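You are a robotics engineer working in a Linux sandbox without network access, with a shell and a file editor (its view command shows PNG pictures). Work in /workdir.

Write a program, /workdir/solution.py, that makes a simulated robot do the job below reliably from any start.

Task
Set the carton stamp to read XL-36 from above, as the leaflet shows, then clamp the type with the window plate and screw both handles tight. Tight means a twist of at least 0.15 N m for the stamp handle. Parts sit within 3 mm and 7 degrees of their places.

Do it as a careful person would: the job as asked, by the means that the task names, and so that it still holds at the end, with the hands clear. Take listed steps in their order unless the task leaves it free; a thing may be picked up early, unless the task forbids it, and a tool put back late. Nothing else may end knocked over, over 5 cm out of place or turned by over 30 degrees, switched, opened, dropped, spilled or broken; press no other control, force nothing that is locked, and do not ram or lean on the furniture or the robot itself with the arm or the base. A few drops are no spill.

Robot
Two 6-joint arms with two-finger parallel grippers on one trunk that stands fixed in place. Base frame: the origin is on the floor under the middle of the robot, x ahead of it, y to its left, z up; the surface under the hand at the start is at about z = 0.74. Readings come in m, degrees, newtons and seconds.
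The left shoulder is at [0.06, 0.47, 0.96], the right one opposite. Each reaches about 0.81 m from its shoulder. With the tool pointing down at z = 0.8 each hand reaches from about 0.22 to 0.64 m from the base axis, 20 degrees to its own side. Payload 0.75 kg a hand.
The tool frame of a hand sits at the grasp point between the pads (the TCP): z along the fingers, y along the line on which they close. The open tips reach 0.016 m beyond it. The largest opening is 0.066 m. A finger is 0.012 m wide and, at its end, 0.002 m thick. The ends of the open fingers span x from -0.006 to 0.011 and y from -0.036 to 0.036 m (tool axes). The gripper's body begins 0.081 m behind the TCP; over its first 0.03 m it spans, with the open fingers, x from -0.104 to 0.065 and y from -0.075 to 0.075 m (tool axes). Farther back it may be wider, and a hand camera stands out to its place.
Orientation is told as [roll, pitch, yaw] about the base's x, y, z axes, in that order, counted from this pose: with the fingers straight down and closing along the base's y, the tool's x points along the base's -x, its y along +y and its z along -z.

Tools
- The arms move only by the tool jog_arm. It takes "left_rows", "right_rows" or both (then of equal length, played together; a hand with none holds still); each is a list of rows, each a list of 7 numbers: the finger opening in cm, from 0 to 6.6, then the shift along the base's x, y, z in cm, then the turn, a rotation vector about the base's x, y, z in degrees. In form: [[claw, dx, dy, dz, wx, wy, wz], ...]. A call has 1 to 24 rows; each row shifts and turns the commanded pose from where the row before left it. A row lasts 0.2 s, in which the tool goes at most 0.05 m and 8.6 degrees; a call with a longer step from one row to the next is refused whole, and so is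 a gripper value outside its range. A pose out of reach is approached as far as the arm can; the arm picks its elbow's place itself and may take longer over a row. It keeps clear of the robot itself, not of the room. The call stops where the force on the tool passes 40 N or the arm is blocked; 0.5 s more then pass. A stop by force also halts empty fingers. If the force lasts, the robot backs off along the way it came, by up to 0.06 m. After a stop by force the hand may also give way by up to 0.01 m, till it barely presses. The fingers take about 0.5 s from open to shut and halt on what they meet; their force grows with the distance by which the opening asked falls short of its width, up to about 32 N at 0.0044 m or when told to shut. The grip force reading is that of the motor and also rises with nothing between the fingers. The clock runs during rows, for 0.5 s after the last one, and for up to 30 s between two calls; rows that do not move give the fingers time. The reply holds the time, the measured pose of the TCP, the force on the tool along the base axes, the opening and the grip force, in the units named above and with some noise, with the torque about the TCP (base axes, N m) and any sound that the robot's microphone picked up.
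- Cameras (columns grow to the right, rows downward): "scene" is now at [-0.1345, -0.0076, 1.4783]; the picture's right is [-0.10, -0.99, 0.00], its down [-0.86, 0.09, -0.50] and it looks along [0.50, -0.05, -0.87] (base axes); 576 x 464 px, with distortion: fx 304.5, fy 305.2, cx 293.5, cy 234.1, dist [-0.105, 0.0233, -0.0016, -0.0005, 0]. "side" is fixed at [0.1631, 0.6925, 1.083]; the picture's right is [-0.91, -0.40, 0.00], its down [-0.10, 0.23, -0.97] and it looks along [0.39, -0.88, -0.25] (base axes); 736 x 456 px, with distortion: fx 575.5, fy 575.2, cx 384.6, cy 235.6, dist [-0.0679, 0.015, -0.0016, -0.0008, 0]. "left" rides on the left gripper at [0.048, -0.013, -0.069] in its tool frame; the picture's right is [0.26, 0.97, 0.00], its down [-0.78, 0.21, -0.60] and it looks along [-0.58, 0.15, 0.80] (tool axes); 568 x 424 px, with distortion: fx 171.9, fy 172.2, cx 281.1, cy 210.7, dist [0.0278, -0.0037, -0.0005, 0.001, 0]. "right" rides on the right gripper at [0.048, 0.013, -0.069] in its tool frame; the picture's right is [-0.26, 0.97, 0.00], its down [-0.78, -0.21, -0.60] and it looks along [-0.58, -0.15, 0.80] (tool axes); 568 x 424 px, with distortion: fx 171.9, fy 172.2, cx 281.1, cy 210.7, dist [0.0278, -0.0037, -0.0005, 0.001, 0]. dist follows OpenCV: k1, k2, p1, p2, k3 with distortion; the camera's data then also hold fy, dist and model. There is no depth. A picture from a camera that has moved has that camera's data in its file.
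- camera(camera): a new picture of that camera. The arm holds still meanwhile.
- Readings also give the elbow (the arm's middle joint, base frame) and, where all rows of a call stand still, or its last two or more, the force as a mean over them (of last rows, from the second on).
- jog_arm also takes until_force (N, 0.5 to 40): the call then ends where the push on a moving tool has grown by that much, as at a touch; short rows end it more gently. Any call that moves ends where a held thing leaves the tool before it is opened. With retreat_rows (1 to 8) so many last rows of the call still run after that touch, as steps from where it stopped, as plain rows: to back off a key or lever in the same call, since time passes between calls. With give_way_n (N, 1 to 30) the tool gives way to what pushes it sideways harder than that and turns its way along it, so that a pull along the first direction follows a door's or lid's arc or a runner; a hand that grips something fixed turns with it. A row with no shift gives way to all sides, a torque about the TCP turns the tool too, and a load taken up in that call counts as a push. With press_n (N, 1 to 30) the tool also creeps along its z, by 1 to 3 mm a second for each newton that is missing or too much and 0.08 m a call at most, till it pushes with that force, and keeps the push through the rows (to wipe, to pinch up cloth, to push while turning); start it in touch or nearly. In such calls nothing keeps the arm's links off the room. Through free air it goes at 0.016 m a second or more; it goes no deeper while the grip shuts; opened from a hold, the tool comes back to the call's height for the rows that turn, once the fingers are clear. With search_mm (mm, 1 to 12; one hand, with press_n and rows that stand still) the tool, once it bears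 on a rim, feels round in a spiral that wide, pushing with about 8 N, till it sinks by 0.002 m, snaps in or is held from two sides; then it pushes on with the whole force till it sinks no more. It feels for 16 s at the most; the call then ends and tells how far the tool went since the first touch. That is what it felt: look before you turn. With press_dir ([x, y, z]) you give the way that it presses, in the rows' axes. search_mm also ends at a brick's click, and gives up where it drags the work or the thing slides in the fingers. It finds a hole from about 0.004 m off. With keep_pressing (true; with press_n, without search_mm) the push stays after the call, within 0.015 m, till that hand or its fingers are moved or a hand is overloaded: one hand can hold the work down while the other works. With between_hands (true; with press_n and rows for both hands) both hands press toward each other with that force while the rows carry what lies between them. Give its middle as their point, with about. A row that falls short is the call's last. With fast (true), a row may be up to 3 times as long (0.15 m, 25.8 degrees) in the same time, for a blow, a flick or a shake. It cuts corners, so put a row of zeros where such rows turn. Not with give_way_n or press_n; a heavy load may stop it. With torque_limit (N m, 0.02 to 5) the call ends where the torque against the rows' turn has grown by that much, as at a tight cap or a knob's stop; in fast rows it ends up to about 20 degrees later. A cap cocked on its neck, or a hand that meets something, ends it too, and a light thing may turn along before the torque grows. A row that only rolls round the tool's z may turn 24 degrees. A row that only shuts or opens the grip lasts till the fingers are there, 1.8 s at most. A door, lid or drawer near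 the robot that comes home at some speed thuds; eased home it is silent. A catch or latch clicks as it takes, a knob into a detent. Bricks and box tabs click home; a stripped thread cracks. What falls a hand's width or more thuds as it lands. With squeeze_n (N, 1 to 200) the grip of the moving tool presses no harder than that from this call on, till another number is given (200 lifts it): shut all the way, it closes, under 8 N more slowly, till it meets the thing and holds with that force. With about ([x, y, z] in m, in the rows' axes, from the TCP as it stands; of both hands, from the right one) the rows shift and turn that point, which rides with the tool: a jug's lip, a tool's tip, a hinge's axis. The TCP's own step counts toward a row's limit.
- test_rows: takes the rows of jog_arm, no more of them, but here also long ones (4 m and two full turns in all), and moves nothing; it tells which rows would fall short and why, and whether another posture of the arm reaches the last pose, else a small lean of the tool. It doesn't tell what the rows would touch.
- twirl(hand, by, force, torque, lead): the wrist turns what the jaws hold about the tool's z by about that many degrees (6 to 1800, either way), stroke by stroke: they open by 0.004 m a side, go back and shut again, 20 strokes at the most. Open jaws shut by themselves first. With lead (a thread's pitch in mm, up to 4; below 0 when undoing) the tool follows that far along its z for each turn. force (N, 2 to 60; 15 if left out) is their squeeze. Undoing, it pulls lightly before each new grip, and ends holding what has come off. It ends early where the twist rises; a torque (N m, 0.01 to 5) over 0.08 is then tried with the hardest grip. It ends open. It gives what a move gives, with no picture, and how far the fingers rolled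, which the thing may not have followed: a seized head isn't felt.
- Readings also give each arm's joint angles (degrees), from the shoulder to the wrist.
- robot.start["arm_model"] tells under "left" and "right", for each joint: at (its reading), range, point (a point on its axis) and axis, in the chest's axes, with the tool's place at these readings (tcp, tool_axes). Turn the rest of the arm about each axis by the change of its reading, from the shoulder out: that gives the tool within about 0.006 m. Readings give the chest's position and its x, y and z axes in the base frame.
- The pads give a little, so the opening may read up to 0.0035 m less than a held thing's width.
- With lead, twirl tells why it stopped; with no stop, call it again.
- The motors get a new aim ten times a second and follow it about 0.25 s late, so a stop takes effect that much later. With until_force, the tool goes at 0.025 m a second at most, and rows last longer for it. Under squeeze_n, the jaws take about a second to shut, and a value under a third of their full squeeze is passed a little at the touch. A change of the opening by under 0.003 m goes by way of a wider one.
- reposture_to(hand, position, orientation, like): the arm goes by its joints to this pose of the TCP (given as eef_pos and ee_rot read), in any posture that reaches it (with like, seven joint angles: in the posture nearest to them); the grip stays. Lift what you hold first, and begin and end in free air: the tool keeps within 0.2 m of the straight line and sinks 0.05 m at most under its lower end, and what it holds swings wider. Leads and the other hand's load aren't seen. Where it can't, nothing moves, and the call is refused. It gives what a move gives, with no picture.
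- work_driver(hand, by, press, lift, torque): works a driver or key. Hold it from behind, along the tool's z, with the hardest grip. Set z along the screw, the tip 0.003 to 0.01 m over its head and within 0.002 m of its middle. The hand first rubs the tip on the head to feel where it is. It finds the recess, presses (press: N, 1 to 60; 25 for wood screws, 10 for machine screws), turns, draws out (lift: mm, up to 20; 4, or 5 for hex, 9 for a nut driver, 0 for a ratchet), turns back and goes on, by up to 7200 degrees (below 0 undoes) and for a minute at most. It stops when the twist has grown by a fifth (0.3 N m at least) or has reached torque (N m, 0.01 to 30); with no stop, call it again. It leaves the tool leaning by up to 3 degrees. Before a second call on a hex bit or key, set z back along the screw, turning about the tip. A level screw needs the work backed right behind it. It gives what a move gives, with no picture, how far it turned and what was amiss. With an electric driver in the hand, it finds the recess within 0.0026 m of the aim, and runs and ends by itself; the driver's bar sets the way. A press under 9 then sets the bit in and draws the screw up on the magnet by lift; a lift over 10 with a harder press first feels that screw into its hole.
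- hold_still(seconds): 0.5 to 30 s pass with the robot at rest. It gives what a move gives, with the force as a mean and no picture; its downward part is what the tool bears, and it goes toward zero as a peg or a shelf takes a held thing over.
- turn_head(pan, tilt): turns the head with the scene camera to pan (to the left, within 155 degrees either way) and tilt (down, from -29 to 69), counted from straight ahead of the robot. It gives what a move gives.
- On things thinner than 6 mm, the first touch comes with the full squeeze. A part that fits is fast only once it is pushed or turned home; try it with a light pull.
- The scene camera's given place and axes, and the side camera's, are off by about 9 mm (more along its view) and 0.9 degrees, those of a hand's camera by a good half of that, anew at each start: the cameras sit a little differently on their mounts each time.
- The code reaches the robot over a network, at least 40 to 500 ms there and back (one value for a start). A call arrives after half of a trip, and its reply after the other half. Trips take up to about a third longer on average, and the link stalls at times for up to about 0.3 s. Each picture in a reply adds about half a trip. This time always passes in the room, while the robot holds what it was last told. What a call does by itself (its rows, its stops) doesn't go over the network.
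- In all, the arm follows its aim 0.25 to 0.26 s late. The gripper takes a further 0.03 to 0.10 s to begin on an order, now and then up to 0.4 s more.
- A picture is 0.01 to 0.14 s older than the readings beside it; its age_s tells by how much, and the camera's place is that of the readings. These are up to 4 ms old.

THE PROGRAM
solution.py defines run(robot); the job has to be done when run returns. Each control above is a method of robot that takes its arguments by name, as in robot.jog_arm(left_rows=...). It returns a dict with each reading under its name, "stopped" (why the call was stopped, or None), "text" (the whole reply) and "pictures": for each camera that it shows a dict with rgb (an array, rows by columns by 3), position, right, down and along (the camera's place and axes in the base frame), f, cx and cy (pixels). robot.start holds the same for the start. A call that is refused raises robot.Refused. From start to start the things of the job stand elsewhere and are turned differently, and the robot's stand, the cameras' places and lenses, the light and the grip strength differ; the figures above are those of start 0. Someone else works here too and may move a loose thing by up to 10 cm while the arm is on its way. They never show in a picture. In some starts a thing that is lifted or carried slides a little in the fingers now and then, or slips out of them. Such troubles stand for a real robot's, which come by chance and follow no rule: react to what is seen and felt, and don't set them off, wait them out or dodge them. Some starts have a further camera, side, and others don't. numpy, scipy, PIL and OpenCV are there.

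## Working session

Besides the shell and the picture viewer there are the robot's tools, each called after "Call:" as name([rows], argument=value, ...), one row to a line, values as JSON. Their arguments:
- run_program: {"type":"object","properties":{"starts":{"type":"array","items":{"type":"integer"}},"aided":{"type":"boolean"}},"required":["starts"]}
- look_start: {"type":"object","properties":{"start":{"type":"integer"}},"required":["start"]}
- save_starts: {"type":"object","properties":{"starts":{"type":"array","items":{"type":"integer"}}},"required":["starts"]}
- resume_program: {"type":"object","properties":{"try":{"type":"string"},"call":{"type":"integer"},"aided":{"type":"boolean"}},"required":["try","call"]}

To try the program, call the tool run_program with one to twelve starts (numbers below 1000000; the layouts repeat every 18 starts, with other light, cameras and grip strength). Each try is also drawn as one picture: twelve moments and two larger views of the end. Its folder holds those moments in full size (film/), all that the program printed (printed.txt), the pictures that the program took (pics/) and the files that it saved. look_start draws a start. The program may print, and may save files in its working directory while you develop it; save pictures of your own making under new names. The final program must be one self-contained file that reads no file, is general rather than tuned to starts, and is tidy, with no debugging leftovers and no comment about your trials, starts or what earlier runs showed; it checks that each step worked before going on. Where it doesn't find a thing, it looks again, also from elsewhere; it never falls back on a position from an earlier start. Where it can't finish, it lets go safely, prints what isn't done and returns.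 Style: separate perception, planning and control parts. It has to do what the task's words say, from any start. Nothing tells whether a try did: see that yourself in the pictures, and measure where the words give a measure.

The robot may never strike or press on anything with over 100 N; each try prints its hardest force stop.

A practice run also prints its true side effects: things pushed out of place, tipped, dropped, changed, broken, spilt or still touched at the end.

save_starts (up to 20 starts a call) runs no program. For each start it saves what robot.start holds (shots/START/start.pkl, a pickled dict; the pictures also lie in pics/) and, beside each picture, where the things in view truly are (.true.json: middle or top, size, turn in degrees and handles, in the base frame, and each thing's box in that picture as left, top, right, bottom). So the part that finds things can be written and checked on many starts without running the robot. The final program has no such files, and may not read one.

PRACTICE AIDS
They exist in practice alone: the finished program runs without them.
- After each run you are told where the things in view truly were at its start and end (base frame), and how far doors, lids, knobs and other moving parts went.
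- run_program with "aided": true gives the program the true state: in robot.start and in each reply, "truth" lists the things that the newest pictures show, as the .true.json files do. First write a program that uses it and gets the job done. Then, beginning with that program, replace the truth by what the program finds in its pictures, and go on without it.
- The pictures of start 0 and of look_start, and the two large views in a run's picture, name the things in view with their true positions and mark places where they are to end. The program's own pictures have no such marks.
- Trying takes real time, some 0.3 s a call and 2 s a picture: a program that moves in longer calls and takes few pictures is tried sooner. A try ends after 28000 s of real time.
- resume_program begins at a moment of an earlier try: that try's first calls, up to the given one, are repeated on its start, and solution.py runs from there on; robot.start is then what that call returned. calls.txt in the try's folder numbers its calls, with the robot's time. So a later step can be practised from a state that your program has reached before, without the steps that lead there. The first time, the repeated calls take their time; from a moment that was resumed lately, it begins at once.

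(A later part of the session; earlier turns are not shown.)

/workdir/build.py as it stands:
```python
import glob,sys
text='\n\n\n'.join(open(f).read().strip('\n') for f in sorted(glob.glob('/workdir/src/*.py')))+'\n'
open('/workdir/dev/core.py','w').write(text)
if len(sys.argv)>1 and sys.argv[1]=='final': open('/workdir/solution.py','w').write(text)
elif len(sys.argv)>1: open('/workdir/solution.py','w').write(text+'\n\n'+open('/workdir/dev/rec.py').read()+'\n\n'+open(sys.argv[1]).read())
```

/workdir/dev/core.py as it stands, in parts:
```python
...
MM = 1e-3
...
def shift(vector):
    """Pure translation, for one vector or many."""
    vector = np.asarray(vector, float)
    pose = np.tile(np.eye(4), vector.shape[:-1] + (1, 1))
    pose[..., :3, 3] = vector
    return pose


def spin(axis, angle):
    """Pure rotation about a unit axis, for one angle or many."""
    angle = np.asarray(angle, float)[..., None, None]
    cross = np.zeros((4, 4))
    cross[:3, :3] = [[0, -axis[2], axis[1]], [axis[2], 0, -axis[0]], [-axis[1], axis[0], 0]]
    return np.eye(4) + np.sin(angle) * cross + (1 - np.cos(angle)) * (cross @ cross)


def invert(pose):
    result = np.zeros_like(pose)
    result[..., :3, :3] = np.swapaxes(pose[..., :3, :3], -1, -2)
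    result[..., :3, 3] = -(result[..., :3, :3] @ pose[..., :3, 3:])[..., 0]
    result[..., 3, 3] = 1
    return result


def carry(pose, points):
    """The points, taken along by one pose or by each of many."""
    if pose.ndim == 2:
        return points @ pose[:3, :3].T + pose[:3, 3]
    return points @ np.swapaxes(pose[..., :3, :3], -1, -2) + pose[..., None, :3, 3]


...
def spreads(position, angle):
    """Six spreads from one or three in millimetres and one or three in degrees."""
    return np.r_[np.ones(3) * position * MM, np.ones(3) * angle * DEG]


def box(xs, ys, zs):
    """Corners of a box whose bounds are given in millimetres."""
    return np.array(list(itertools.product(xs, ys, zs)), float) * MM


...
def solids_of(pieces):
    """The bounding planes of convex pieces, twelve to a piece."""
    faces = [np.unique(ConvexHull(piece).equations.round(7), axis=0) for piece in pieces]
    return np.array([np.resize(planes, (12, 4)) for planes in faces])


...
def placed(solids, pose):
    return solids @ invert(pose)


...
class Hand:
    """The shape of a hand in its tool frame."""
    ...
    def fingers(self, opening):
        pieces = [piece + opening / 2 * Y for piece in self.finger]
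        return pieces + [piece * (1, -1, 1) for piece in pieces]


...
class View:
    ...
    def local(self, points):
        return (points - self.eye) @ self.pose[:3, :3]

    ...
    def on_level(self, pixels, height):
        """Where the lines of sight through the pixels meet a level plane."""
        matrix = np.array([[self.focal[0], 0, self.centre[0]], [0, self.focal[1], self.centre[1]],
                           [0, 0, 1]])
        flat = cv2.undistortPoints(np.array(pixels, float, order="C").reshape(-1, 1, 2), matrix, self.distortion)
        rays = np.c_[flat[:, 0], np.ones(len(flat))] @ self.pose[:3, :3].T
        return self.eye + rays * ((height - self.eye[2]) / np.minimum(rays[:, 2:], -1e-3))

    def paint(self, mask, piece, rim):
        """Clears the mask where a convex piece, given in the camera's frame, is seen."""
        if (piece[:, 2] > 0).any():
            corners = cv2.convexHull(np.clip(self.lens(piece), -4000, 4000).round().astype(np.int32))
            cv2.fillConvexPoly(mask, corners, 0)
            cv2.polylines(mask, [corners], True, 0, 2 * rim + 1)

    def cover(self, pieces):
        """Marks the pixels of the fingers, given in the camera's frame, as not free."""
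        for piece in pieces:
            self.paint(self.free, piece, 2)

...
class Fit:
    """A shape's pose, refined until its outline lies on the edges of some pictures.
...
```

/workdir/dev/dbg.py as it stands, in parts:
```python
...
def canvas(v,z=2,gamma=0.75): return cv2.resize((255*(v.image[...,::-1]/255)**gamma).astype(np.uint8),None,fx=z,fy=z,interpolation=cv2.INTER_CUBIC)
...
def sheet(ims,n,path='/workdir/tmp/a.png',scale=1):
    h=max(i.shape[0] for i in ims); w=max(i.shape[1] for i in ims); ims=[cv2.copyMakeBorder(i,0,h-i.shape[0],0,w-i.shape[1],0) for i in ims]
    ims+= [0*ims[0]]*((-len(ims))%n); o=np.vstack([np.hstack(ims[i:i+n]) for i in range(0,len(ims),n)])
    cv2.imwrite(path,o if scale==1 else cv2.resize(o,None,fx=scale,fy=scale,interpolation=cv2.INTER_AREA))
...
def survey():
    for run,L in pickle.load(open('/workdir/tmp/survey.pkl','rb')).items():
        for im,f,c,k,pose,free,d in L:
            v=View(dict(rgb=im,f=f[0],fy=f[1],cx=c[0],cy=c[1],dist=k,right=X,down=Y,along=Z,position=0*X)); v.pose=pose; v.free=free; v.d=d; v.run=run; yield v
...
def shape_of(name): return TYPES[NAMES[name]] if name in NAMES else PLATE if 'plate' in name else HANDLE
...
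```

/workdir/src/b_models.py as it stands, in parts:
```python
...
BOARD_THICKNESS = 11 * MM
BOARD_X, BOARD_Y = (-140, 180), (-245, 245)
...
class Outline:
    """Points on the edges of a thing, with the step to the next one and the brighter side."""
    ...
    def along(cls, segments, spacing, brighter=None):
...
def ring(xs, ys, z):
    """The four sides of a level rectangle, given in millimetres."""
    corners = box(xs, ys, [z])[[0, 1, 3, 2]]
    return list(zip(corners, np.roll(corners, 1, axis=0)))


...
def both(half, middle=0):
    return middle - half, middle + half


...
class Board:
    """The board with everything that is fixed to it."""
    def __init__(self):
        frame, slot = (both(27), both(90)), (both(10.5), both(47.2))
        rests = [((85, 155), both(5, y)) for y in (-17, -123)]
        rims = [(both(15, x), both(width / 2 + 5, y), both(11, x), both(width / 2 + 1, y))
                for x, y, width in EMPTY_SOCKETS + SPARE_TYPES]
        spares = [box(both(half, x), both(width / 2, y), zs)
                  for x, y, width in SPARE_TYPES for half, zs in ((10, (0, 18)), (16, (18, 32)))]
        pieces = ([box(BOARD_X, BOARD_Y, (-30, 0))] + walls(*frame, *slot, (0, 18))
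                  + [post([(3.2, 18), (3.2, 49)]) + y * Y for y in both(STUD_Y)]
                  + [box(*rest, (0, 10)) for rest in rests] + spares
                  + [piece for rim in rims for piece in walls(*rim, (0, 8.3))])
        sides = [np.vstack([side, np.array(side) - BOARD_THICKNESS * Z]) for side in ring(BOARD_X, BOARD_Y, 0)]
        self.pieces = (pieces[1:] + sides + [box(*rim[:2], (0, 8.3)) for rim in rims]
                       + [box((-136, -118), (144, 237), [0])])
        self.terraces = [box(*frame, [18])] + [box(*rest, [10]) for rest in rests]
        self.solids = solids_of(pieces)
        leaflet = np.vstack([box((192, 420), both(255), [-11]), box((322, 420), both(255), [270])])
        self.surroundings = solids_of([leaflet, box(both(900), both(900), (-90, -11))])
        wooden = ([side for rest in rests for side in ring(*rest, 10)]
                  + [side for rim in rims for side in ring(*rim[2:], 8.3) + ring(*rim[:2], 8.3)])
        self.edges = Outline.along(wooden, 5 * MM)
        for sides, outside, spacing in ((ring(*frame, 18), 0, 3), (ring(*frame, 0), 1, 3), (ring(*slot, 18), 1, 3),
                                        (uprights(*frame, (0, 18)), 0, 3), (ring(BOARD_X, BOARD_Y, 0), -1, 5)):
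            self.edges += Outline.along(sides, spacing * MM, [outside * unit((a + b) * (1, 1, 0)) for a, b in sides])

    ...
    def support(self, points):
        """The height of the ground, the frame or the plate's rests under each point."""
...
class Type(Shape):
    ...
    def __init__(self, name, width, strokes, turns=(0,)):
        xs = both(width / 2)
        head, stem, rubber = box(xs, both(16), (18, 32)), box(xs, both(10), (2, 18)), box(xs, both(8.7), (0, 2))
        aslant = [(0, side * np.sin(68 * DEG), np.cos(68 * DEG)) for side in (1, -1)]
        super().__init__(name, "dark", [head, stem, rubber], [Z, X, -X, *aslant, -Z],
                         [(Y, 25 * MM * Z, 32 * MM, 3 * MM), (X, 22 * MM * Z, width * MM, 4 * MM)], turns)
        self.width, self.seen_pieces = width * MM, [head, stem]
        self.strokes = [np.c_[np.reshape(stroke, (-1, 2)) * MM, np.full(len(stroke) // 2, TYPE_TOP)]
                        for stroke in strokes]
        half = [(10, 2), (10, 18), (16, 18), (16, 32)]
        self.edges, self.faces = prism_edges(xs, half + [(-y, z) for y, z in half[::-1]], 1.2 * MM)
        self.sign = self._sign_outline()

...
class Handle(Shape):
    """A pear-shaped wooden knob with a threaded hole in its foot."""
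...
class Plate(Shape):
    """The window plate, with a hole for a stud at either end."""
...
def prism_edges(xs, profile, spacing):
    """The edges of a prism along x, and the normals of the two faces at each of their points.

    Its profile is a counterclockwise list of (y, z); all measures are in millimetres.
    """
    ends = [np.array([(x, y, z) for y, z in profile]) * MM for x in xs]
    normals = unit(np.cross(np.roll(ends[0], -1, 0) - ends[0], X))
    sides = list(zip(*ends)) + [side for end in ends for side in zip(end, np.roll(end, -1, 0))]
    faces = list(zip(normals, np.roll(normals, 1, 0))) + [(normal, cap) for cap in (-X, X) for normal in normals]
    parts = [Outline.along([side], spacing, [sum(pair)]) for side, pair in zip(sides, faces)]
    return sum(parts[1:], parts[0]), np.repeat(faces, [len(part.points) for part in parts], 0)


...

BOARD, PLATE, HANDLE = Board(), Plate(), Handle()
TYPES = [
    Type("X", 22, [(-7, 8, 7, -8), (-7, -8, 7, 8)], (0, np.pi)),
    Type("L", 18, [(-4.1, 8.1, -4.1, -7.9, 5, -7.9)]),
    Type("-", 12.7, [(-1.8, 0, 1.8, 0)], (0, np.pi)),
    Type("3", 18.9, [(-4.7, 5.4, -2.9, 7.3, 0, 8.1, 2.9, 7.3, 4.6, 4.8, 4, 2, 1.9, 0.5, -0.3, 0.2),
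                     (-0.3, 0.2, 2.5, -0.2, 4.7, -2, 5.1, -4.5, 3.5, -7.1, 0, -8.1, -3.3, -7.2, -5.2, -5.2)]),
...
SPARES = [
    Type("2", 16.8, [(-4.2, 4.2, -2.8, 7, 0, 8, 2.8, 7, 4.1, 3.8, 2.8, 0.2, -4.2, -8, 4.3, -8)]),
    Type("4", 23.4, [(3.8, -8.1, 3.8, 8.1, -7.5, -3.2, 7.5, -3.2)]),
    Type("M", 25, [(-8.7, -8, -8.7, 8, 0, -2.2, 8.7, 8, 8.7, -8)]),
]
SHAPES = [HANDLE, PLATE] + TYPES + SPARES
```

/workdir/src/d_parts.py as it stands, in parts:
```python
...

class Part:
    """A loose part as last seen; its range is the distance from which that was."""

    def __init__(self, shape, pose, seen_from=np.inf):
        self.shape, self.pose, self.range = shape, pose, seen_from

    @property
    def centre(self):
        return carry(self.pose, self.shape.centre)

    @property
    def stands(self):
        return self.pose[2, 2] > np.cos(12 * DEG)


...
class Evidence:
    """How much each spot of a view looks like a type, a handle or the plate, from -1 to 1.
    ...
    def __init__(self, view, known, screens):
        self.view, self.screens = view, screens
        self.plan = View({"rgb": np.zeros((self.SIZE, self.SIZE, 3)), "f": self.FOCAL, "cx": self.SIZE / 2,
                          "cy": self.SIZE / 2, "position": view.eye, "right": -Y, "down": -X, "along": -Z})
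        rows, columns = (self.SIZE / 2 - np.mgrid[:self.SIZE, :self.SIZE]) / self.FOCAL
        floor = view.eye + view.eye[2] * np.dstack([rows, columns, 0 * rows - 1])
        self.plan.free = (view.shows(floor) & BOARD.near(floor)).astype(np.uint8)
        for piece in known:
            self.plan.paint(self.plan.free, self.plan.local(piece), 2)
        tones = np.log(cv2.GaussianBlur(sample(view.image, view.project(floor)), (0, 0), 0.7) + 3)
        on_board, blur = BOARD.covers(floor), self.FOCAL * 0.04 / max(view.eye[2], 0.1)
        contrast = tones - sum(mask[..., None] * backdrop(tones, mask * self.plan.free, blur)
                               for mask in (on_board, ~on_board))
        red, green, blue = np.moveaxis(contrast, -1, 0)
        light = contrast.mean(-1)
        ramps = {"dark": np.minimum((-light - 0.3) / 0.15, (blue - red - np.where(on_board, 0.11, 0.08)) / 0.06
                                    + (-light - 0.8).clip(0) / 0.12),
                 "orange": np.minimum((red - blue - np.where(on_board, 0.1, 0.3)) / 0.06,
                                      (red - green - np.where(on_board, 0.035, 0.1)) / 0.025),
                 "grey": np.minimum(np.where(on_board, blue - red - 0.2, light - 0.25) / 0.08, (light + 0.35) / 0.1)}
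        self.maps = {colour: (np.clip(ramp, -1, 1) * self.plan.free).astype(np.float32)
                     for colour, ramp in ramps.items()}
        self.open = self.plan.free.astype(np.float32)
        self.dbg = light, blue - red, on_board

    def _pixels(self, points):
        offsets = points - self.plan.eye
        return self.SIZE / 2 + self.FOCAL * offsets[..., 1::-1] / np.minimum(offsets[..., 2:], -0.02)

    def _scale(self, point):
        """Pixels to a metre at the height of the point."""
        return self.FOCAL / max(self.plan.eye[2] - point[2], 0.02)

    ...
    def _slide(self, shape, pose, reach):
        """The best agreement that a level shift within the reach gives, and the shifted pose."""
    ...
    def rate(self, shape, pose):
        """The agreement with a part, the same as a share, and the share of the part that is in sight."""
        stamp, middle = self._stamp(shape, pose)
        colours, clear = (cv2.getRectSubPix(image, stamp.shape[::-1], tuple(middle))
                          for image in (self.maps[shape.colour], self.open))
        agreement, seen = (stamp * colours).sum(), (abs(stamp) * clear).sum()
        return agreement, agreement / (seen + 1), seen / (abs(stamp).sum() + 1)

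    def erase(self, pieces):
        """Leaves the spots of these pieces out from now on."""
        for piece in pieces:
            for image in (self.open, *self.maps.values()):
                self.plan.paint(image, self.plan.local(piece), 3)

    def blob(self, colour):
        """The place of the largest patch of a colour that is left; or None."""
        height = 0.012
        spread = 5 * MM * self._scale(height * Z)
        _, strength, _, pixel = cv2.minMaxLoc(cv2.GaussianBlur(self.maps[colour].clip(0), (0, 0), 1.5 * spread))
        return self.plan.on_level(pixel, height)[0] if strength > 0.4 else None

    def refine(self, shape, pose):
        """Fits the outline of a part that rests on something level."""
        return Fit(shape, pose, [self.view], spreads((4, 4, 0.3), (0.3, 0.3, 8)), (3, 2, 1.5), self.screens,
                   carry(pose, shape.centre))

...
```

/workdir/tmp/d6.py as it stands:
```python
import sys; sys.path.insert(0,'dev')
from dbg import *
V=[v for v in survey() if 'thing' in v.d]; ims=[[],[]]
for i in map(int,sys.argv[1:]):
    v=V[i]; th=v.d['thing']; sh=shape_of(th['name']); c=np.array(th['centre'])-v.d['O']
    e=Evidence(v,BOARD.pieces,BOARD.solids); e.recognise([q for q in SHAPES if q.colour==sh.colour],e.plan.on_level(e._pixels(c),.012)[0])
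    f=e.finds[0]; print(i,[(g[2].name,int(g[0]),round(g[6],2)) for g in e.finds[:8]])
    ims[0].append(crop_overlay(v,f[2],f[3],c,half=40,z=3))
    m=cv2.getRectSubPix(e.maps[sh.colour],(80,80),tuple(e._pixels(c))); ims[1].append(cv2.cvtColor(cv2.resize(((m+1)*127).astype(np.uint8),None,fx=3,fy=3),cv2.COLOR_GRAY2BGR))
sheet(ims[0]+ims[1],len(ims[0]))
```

View /workdir/tmp/a.png

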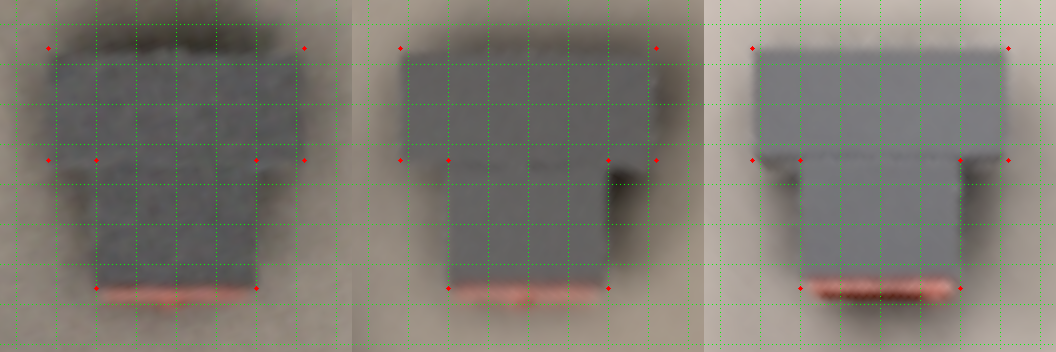

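```bash
cd /workdir && python - <<'EOF'
s=open('src/b_models.py').read()
s=s.replace('''    parts = [Outline.along([side], spacing, [sum(pair)]) for side, pair in zip(sides, faces)]
    return sum(parts[1:], parts[0]), np.repeat(faces, [len(part.points) for part in parts], 0)
''','''    counts = [len(Outline.along([side], spacing).points) for side in sides]
    return Outline.along(sides, spacing), np.repeat(faces, counts, 0)
''')
open('src/b_models.py','w').write(s)
EOF
python build.py && OMP_NUM_THREADS=1 python tmp/d3.py | grep -v "plate" | cut -c1-125 | grep -E "NO|/90|/68|2nd [^ ]* (0\.[4-9]|1\.)|edge0.[1-7]"; python tmp/d6.py 28 36 40 43
```

```text
 2 3     >3     ok d[-2.49 -0.53 -0.23] yaw  -0.7 tilt  0/ 0 sh0.64 vis0.36 edge0.82 2nd L 0.58 t0.1+1.5
 9 3     >3     ok d[-0.3   0.12 -0.24] yaw  -0.0 tilt  0/ 0 sh0.70 vis1.00 edge0.93 2nd L 0.52 t0.1+0.8
20 3     >3     ok d[ 0.37 -0.1  -0.15] yaw   1.0 tilt  0/ 0 sh0.68 vis0.73 edge0.95 2nd L 0.57 t0.1+0.7
25 3     >3     ok d[-0.04  0.45 -0.15] yaw  -1.3 tilt  0/ 0 sh0.74 vis0.51 edge0.78 2nd 2 0.56 t0.1+0.6
28 -     >-     ok d[-0.01 -0.51  0.34] yaw -72.2 tilt 90/90 sh0.87 vis1.00 edge0.65 2nd - 1.00 t0.1+0.6
36 -     >-     ok d[ 1.   -0.36  0.31] yaw -10.3 tilt 90/90 sh0.87 vis1.00 edge0.55 2nd - 1.00 t0.1+0.6
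38 handle>handleok d[-0.11 -0.12  0.54] yaw  31.2 tilt  0/ 0 sh0.71 vis1.00 edge0.77 2nd handle 0.09 t0.1+0.1
40 L     >L     ok d[-0.33 -0.57  0.02] yaw -84.0 tilt 90/90 sh0.79 vis1.00 edge0.83 2nd L 1.00 t0.1+0.6
41 3     >3     ok d[ 0.34  0.17 -0.18] yaw  -0.8 tilt  0/ 0 sh0.84 vis0.93 edge0.89 2nd L 0.48 t0.1+0.7
43 X     >X     ok d[-0.06 -0.53  0.47] yaw   0.1 tilt 68/68 sh0.66 vis1.00 edge0.82 2nd X 0.99 t0.1+0.6
28 [('-', 320, np.float64(0.67)), ('-', 320, np.float64(0.67)), ('3', 222, np.float64(0.55)), ('3', 215, np.float64(0.54)), ('L', 207, np.float64(0.53)), ('L', 206, np.float64(0.53)), ('6', 165, np.float64(0.48)), ('6', 165, np.float64(0.48))]
36 [('-', 223, np.float64(0.55)), ('-', 223, np.float64(0.55)), ('6', 131, np.float64(0.43)), ('6', 131, np.float64(0.43)), ('3', 126, np.float64(0.42)), ('3', 120, np.float64(0.41)), ('L', 111, np.float64(0.39)), ('L', 105, np.float64(0.38))]
40 [('-', 505, np.float64(0.83)), ('L', 496, np.float64(0.83)), ('L', 496, np.float64(0.83)), ('-', 493, np.float64(0.82)), ('3', 446, np.float64(0.79)), ('3', 446, np.float64(0.79)), ('6', 438, np.float64(0.78)), ('6', 438, np.float64(0.78))]
43 [('X', 402, np.float64(0.82)), ('X', 398, np.float64(0.82)), ('X', 120, np.float64(0.47)), ('6', 98, np.float64(0.42)), ('6', 87, np.float64(0.41)), ('L', 76, np.float64(0.42)), ('6', 65, np.float64(0.35)), ('L', 56, np.float64(0.36))]
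```

```bash
cd /workdir
python - <<'EOF'
s=open('/workdir/src/d_parts.py').read()
s=s.replace("        self.dbg = light, blue - red, on_board\n","")
a=s.index('    def refine(')
s=s[:a]+'''    def confirm(self, shape, pose):
        """The merit of a part that rests near this pose, 0 if it is not there, and its fitted pose."""
        fit = Fit(shape, pose, [self.view], spreads((4, 4, 0.3), (0.3, 0.3, 8)), (3, 2, 1.5), self.screens,
                  carry(pose, shape.centre))
        agreement, share, in_sight = self.rate(shape, fit.pose)
        sound = share > 0.3 and in_sight > 0.3 and fit.share > (0.6 if shape is PLATE else 0.42)
        return sound * agreement * fit.share ** 2, fit.pose

    def recognise(self, shapes, standing, spot):
        """The part that explains a patch best, or None; the standing shapes are not tried lying."""
        guesses, reach = [], 80 * MM if PLATE in shapes else 16 * MM
        for level in np.unique(BOARD.support(spot + np.mgrid[-4:5, -4:5, 0:1].reshape(3, -1).T * reach / 4)):
            foot = self.plan.on_level(self._pixels(spot), level + 0.012)[0] - 0.012 * Z
            for shape in shapes:
                for rest, yaws in zip(shape.rests[:1 if shape in standing else None], shape.yaws):
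                    agreement, pose = max((self._slide(shape, shift(foot) @ spin(Z, yaw) @ rest, reach)
                                           for yaw in yaws), key=lambda guess: guess[0])
                    if level in BOARD.support(carry(pose, shape.skin)):
                        guesses.append((agreement, shape, pose))
        most = max([guess[0] for guess in guesses], default=0)
        finds = [self.confirm(shape, pose) + (shape,) for agreement, shape, pose in guesses
                 if agreement > 0.4 * most > 0]
        merit, pose, shape = max(finds, key=lambda find: find[0], default=(0, None, None))
        return Part(shape, pose, np.linalg.norm(self.view.eye - carry(pose, shape.centre))) if merit else None


class Site:
    """What is known of the parts: those that are loose and those that sit in the stamp."""

    def __init__(self, board):
        self.fixed = np.concatenate([BOARD.solids, BOARD.surroundings, placed(ROOM, invert(board))])
        self.loose, self.seated = [], []

    def solids(self, without=None):
        return np.concatenate([self.fixed] + [placed(part.shape.bulk, part.pose)
                                              for part in self.loose + self.seated if part is not without])

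    def screens(self, parts):
        return np.concatenate([BOARD.solids] + [placed(part.shape.solids, part.pose) for part in parts])

    def update(self, view, held=()):
        """Checks the loose parts that a view shows and adds those that are new in it."""
        masked = self.seated + list(held)
        evidence = Evidence(view, BOARD.pieces + [piece for part in masked for piece in part.pieces],
                            self.screens(masked))
        doubtful = []
        for part in sorted(self.loose, key=lambda part: np.linalg.norm(part.centre - view.eye)):
            distance, in_sight = np.linalg.norm(part.centre - view.eye), evidence.rate(part.shape, part.pose)[2]
            if in_sight > 0.3 and distance < max(1.3 * part.range, 0.3):
                merit, pose = evidence.confirm(part.shape, part.pose)
                if not merit or (distance < 0.8 * part.range > 0.8 * NEAR):
                    doubtful.append((part, in_sight))
                    continue
                if distance < max(1.3 * part.range, NEAR):
                    part.pose, part.range = pose, min(part.range, distance)
            evidence.erase(part.pieces)
        found = self._discover(evidence, [part for part, _ in doubtful])
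        for part, in_sight in doubtful:
            replaced = any(np.linalg.norm(new.centre - part.centre) < 14 * MM for new in found)
            _, share, left = evidence.rate(part.shape, part.pose)
            if replaced or (share < 0 and left > 0.25) or any(new.shape is part.shape is PLATE for new in found):
                self.loose.remove(part)
        self.loose += found

    def _discover(self, evidence, doubtful):
        sure = [part for part in self.loose + self.seated if part not in doubtful]
        standing = SPARES + [part.shape for part in sure if part.stands and part.range < NEAR and part.shape in TYPES]
        found = []
        for shapes in (TYPES + SPARES, [HANDLE], [PLATE]):
            for _ in range(0 if any(part.shape is PLATE is shapes[0] for part in sure) else 8):
                spot = evidence.blob(shapes[0].colour)
                if spot is None:
                    break
                part = evidence.recognise(shapes, standing, spot)
                if part and all(np.linalg.norm(part.centre - other.centre) > 11 * MM for other in sure + found):
                    found.append(part)
                    evidence.erase(part.pieces)
                evidence.pass_over(shapes[0].colour, spot)
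        return found
'''
s=s.replace('''    @property
    def stands(self):''','''    @property
    def pieces(self):
        return [carry(self.pose, piece) for piece in self.shape.pieces]

    @property
    def stands(self):''')
s=s.replace('''class Part:
''','''NEAR = 0.2


class Part:
''')
s=s.replace('''        self.open = self.plan.free.astype(np.float32)
''','''        self.open = self.plan.free.astype(np.float32)
        self.patches = {colour: image.clip(0) for colour, image in self.maps.items()}
''')
s=s.replace('''            for image in (self.open, *self.maps.values()):
                self.plan.paint(image, self.plan.local(piece), 3)
''','''            for image in (self.open, *self.maps.values(), *self.patches.values()):
                self.plan.paint(image, self.plan.local(piece), 3)

    def pass_over(self, colour, spot):
        """Leaves a spot out of the search for further patches."""
        cv2.circle(self.patches[colour], self._pixels(spot).astype(int), round(16 * MM * self._scale(spot)), 0, -1)
''')
s=s.replace("cv2.GaussianBlur(self.maps[colour].clip(0), (0, 0), 1.5 * spread)","cv2.GaussianBlur(self.patches[colour], (0, 0), spread)").replace("spread = 5 * MM *","spread = 7 * MM *")
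open('/workdir/src/d_parts.py','w').write(s)
s=open('/workdir/src/b_models.py').read()
s=s.replace('''SHAPES = [HANDLE, PLATE] + TYPES + SPARES
''','')
s=s.replace('''BOARD, PLATE, HANDLE = Board(), Plate(), Handle()
''','''ROOM = solids_of([box((-400, 175), both(900), (600, 830))]
                 + [box((0, 1200), both(100, y), (600, 1600)) for y in both(740)])
BOARD, PLATE, HANDLE = Board(), Plate(), Handle()
''')
s=s.replace("[(Y, 25 * MM * Z, 32 * MM, 3 * MM), (X, 22 * MM * Z, width * MM, 4 * MM)], turns)","""[(Y, 23.5 * MM * Z, 32 * MM, 1 * MM), (X, 21 * MM * Z, width * MM, 4 * MM),
                          (Z, 16 * MM * Z, 32 * MM, 2 * MM)], turns)""")
open('/workdir/src/b_models.py','w').write(s)
EOF
cat > tmp/d9.py <<'EOF'
# whole-site update over the survey runs: far views only, then all
import sys; sys.path.insert(0,'dev')
from dbg import *
import itertools as it
for run,vs in it.groupby(survey(),key=lambda v:v.run):
    vs=list(vs); T=[v.d['thing'] for v in vs if 'thing' in v.d]; O=vs[0].d['O']
    if not T: continue
    site=Site(shift(O)); t=time.time()
    def report(tag):
        out=[]; used=set()
        for th in T:
            c=np.array(th['centre'])-O; p=min(site.loose,key=lambda p:np.linalg.norm(p.centre-c)); d=np.linalg.norm(p.centre-c)/MM
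            sh=shape_of(th['name'])
            if d<15: used.add(id(p))
            if d>3 or p.shape is not sh or p.stands!=(th['tilt']==0): out.append(f"{sh.name}>{p.shape.name} {d:.0f}mm r{p.range:.2f}")
        print(run,tag,'%.0fs'%(time.time()-t),out,'extra',[(p.shape.name,np.round(p.centre/MM),round(p.range,2)) for p in site.loose if id(p) not in used])
    for v in vs:
        if 'thing' not in v.d: site.update(v)
    report('far')
    for v in vs:
        if 'thing' in v.d: site.update(v)
    report('all')
EOF
python build.py; python tmp/d9.py
```

```text
017_start18/ far 16s ['handle>handle 14mm r0.30'] extra [('X', array([259., 127.,   5.]), np.float64(0.4)), ('-', array([ -6., 266.,   4.]), np.float64(0.33)), ('-', array([238.,  62.,   5.]), np.float64(0.31)), ('handle', array([261., -27.,   4.]), np.float64(0.42)), ('handle', array([  16., -201.,   25.]), np.float64(0.28)), ('handle', array([  19., -256.,   13.]), np.float64(0.3)), ('-', array([ 237., -311.,    4.]), np.float64(0.43))]
017_start18/ all 26s ['3>3 6mm r0.22'] extra [('X', array([259., 127.,   5.]), np.float64(0.4)), ('-', array([238.,  62.,   5.]), np.float64(0.31)), ('handle', array([261., -27.,   4.]), np.float64(0.42)), ('-', array([ 237., -311.,    4.]), np.float64(0.43)), ('6', array([-159.,  230.,   -1.]), np.float64(0.23)), ('handle', array([ 251., -190.,    5.]), np.float64(0.26))]
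017_start19/ far 16s ['L>3 188mm r0.24', '->- 7mm r0.24', 'handle>handle 12mm r0.29'] extra [('X', array([256.,  64.,   5.]), np.float64(0.4)), ('3', array([254.,  35.,   5.]), np.float64(0.33)), ('-', array([224.,   7.,   5.]), np.float64(0.36))]
017_start19/ all 20s [] extra [('X', array([256.,  64.,   5.]), np.float64(0.4)), ('3', array([254.,  35.,   5.]), np.float64(0.33)), ('-', array([224.,   7.,   5.]), np.float64(0.36)), ('handle', array([254., -75.,   4.]), np.float64(0.23))]
017_start21/ far 16s ['handle>handle 160mm r0.28'] extra [('X', array([-60., 259.,   5.]), np.float64(0.31)), ('handle', array([264., -37.,   5.]), np.float64(0.46)), ('3', array([ 42., 444.,   5.]), np.float64(0.4)), ('6', array([ -5., 421.,   5.]), np.float64(0.37)), ('-', array([-46., 397.,   5.]), np.float64(0.35)), ('6', array([-86., 381.,   5.]), np.float64(0.33)), ('3', array([262., 122.,   5.]), np.float64(0.35)), ('-', array([-122.,  359.,    5.]), np.float64(0.32))]
017_start21/ all 19s [] extra [('handle', array([264., -37.,   5.]), np.float64(0.46)), ('3', array([ 42., 444.,   5.]), np.float64(0.4)), ('3', array([262., 122.,   5.]), np.float64(0.35)), ('-', array([-122.,  359.,    5.]), np.float64(0.32)), ('-', array([195., 418.,   5.]), np.float64(0.32)), ('3', array([232., 100.,   5.]), np.float64(0.22)), ('-', array([250., -89.,   5.]), np.float64(0.22))]
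017_start23/ far 17s ['3>6 81mm r0.19', 'handle>- 98mm r0.26'] extra [('-', array([243.,  57.,  -5.]), np.float64(0.33))]
017_start23/ all 20s ['3>6 81mm r0.13'] extra [('-', array([243.,  57.,  -5.]), np.float64(0.33)), ('handle', array([ 252., -192.,    5.]), np.float64(0.26))]
017_start25/ far 14s ['->plate 217mm r0.23'] extra [('M', array([241.,  45.,   5.]), np.float64(0.32))]
017_start25/ all 18s [] extra [('M', array([241.,  45.,   5.]), np.float64(0.32)), ('handle', array([ 256., -214.,    5.]), np.float64(0.25))]
017_start26/ far 15s ['L>L 10mm r0.31', 'X>6 1mm r0.25'] extra [('X', array([251., 135.,   5.]), np.float64(0.37)), ('6', array([261., -96.,   5.]), np.float64(0.38)), ('handle', array([256., -16.,   5.]), np.float64(0.39)), ('X', array([236.,  71.,   0.]), np.float64(0.34))]
017_start26/ all 23s [] extra [('handle', array([256., -16.,   5.]), np.float64(0.39)), ('X', array([236.,  71.,   0.]), np.float64(0.34)), ('X', array([249., 130.,   5.]), np.float64(0.23)), ('X', array([254., 159.,   4.]), np.float64(0.24)), ('6', array([252., -97.,   5.]), np.float64(0.22))]
```

```bash
cd /workdir && python - <<'EOF'
s=open('/workdir/src/b_models.py').read()
a=s.index("        sides = [np.vstack([side, np.array(side)"); b=s.index("        self.surroundings")
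s=s[:a]+'''        sides = [np.vstack([side, np.array(side) - BOARD_THICKNESS * Z]) for side in ring(BOARD_X, BOARD_Y, 0)]
        leaflet = np.vstack([box((192, 420), both(255), [-11]), box((322, 420), both(255), [270])])
        self.lookalikes = spares + [leaflet]
        self.wooden = sides + [box(*rim[:2], (0, 8.3)) for rim in rims] + [box(*rest, (0, 10)) for rest in rests]
        self.terraces = [box(*frame, [18])] + [box(*rest, [10]) for rest in rests]
        self.solids = solids_of(pieces)
'''+s[b:]
open('/workdir/src/b_models.py','w').write(s)
s=open('/workdir/src/d_parts.py').read()
a=s.index("        ramps = {"); b=s.index("        self.patches = ")
s=s[:a]+'''        unlike_frame = (np.where(on_board, 0.8, 0.55) - blue + red) / 0.12
        ramps = {"dark": [(-light - 0.3) / 0.15, unlike_frame,
                          (blue - red - np.where(on_board, 0.11, 0.08)) / 0.06 + (-light - 0.8).clip(0) / 0.12],
                 "orange": [(red - blue - np.where(on_board, 0.1, 0.3)) / 0.06,
                            (red - green - np.where(on_board, 0.035, 0.1)) / 0.025],
                 "grey": [np.where(on_board, blue - red - 0.2, light - 0.25) / 0.08, (light + 0.35) / 0.1,
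                          unlike_frame]}
        self.maps = {colour: (np.min(ramp, 0).clip(-1, 1) * self.plan.free).astype(np.float32)
                     for colour, ramp in ramps.items()}
        for piece in BOARD.wooden:
            self.plan.paint(self.maps["orange"], self.plan.local(piece), 2)
'''+s[b:]
s=s.replace('''        colours, clear = (cv2.getRectSubPix(image, stamp.shape[::-1], tuple(middle))
                          for image in (self.maps[shape.colour], self.open))
        agreement, seen = (stamp * colours).sum(), (abs(stamp) * clear).sum()
''','''        colours = cv2.getRectSubPix(self.maps[shape.colour], stamp.shape[::-1], tuple(middle))
        agreement, seen = (stamp * colours).sum(), abs(stamp)[colours != 0].sum()
''').replace("(self.open, *self.maps.values(), *self.patches.values())","(*self.maps.values(), *self.patches.values())")
s=s.replace("BOARD.pieces + [piece for part in masked","BOARD.lookalikes + [piece for part in masked")
s=s.replace("        for piece in known:\n","        self.plan.free[[0, -1]] = self.plan.free[:, [0, -1]] = 0\n        for piece in known:\n")
open('/workdir/src/d_parts.py','w').write(s)
EOF
sed -i 's/BOARD.pieces/BOARD.lookalikes/' tmp/d*.py; python build.py; python tmp/d9.py
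cat > tmp/d1.py <<'EOF'
import sys; sys.path.insert(0,'dev')
from dbg import *
V=list(survey()); ims=[]
for i in map(int,sys.argv[1:]):
    v=V[i]; e=Evidence(v,BOARD.lookalikes,()); print(v.run,v.d['tag'],v.eye)
    m=np.dstack([e.maps[k] for k in('grey','dark','orange')]); ims+=[canvas(v,.8),cv2.resize(((m+1)*127).astype(np.uint8),None,fx=.55,fy=.55,interpolation=cv2.INTER_AREA)]
sheet(ims,4,scale=.85)
EOF
python tmp/d1.py 0 28 29 36
```

```text
017_start18/ far 11s [] extra [('L', array([-1., 25., 34.]), np.float64(0.17))]
017_start18/ all 18s [] extra []
017_start19/ far 13s ['plate>plate 15mm r0.23'] extra [('L', array([ 0., 23., 34.]), np.float64(0.16)), ('plate', array([129., -78.,   2.]), np.float64(0.23))]
017_start19/ all 17s ['plate>plate 10mm r0.17'] extra []
017_start21/ far 14s ['3>3 8mm r0.26', 'handle>handle 160mm r0.28'] extra [('3', array([-59., 394.,   5.]), np.float64(0.34)), ('-', array([-98., 371.,   5.]), np.float64(0.33)), ('-', array([-135.,  352.,    5.]), np.float64(0.32))]
017_start21/ all 16s [] extra [('-', array([-135.,  352.,    5.]), np.float64(0.32))]
017_start23/ far 11s [] extra [('L', array([-1., 24., 34.]), np.float64(0.17))]
017_start23/ all 13s [] extra []
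017_start25/ far 9s ['->plate 217mm r0.23'] extra [('L', array([-2., 34., 33.]), np.float64(0.17))]
017_start25/ all 12s [] extra []
017_start26/ far 11s ['L>L 10mm r0.31', 'X>6 1mm r0.25', 'plate>plate 14mm r0.23'] extra [('L', array([-0., 30., 34.]), np.float64(0.18))]
017_start26/ all 17s [] extra []
017_start18/ cal [-0.04  0.07  0.26]
017_start21/ cal [-0.08  0.11  0.28]
017_start21/ cal [-0.23  0.17  0.12]
017_start21/ letter l type [-0.13  0.05  0.15]
```

View /workdir/tmp/a.png

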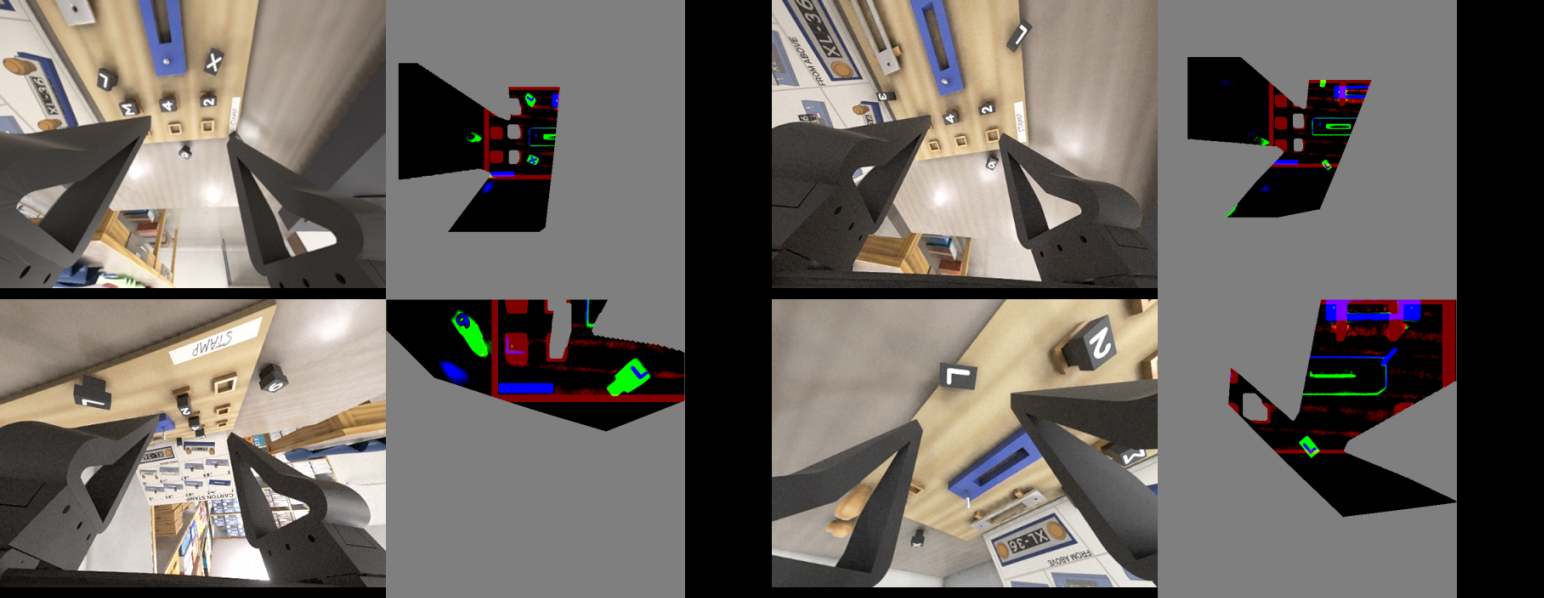

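```bash
cd /workdir && cat > tmp/d10.py <<'EOF'
import sys; sys.path.insert(0,'dev')
from dbg import *
V=list(survey()); ims=[]
for i in (0,28,36,50):
    v=V[i]; im=canvas(v,1,.6); h=Hand(1); v.free[:]=1
    v.cover([carry(invert(v.d['mount']),p) for p in h.fingers(v.d['opening'])])
    im[cv2.Canny(v.free*255,50,100)>0]=(0,255,0); ims.append(im)
sheet(ims,2)
EOF
python tmp/d10.py
```

```text
(no output)
```

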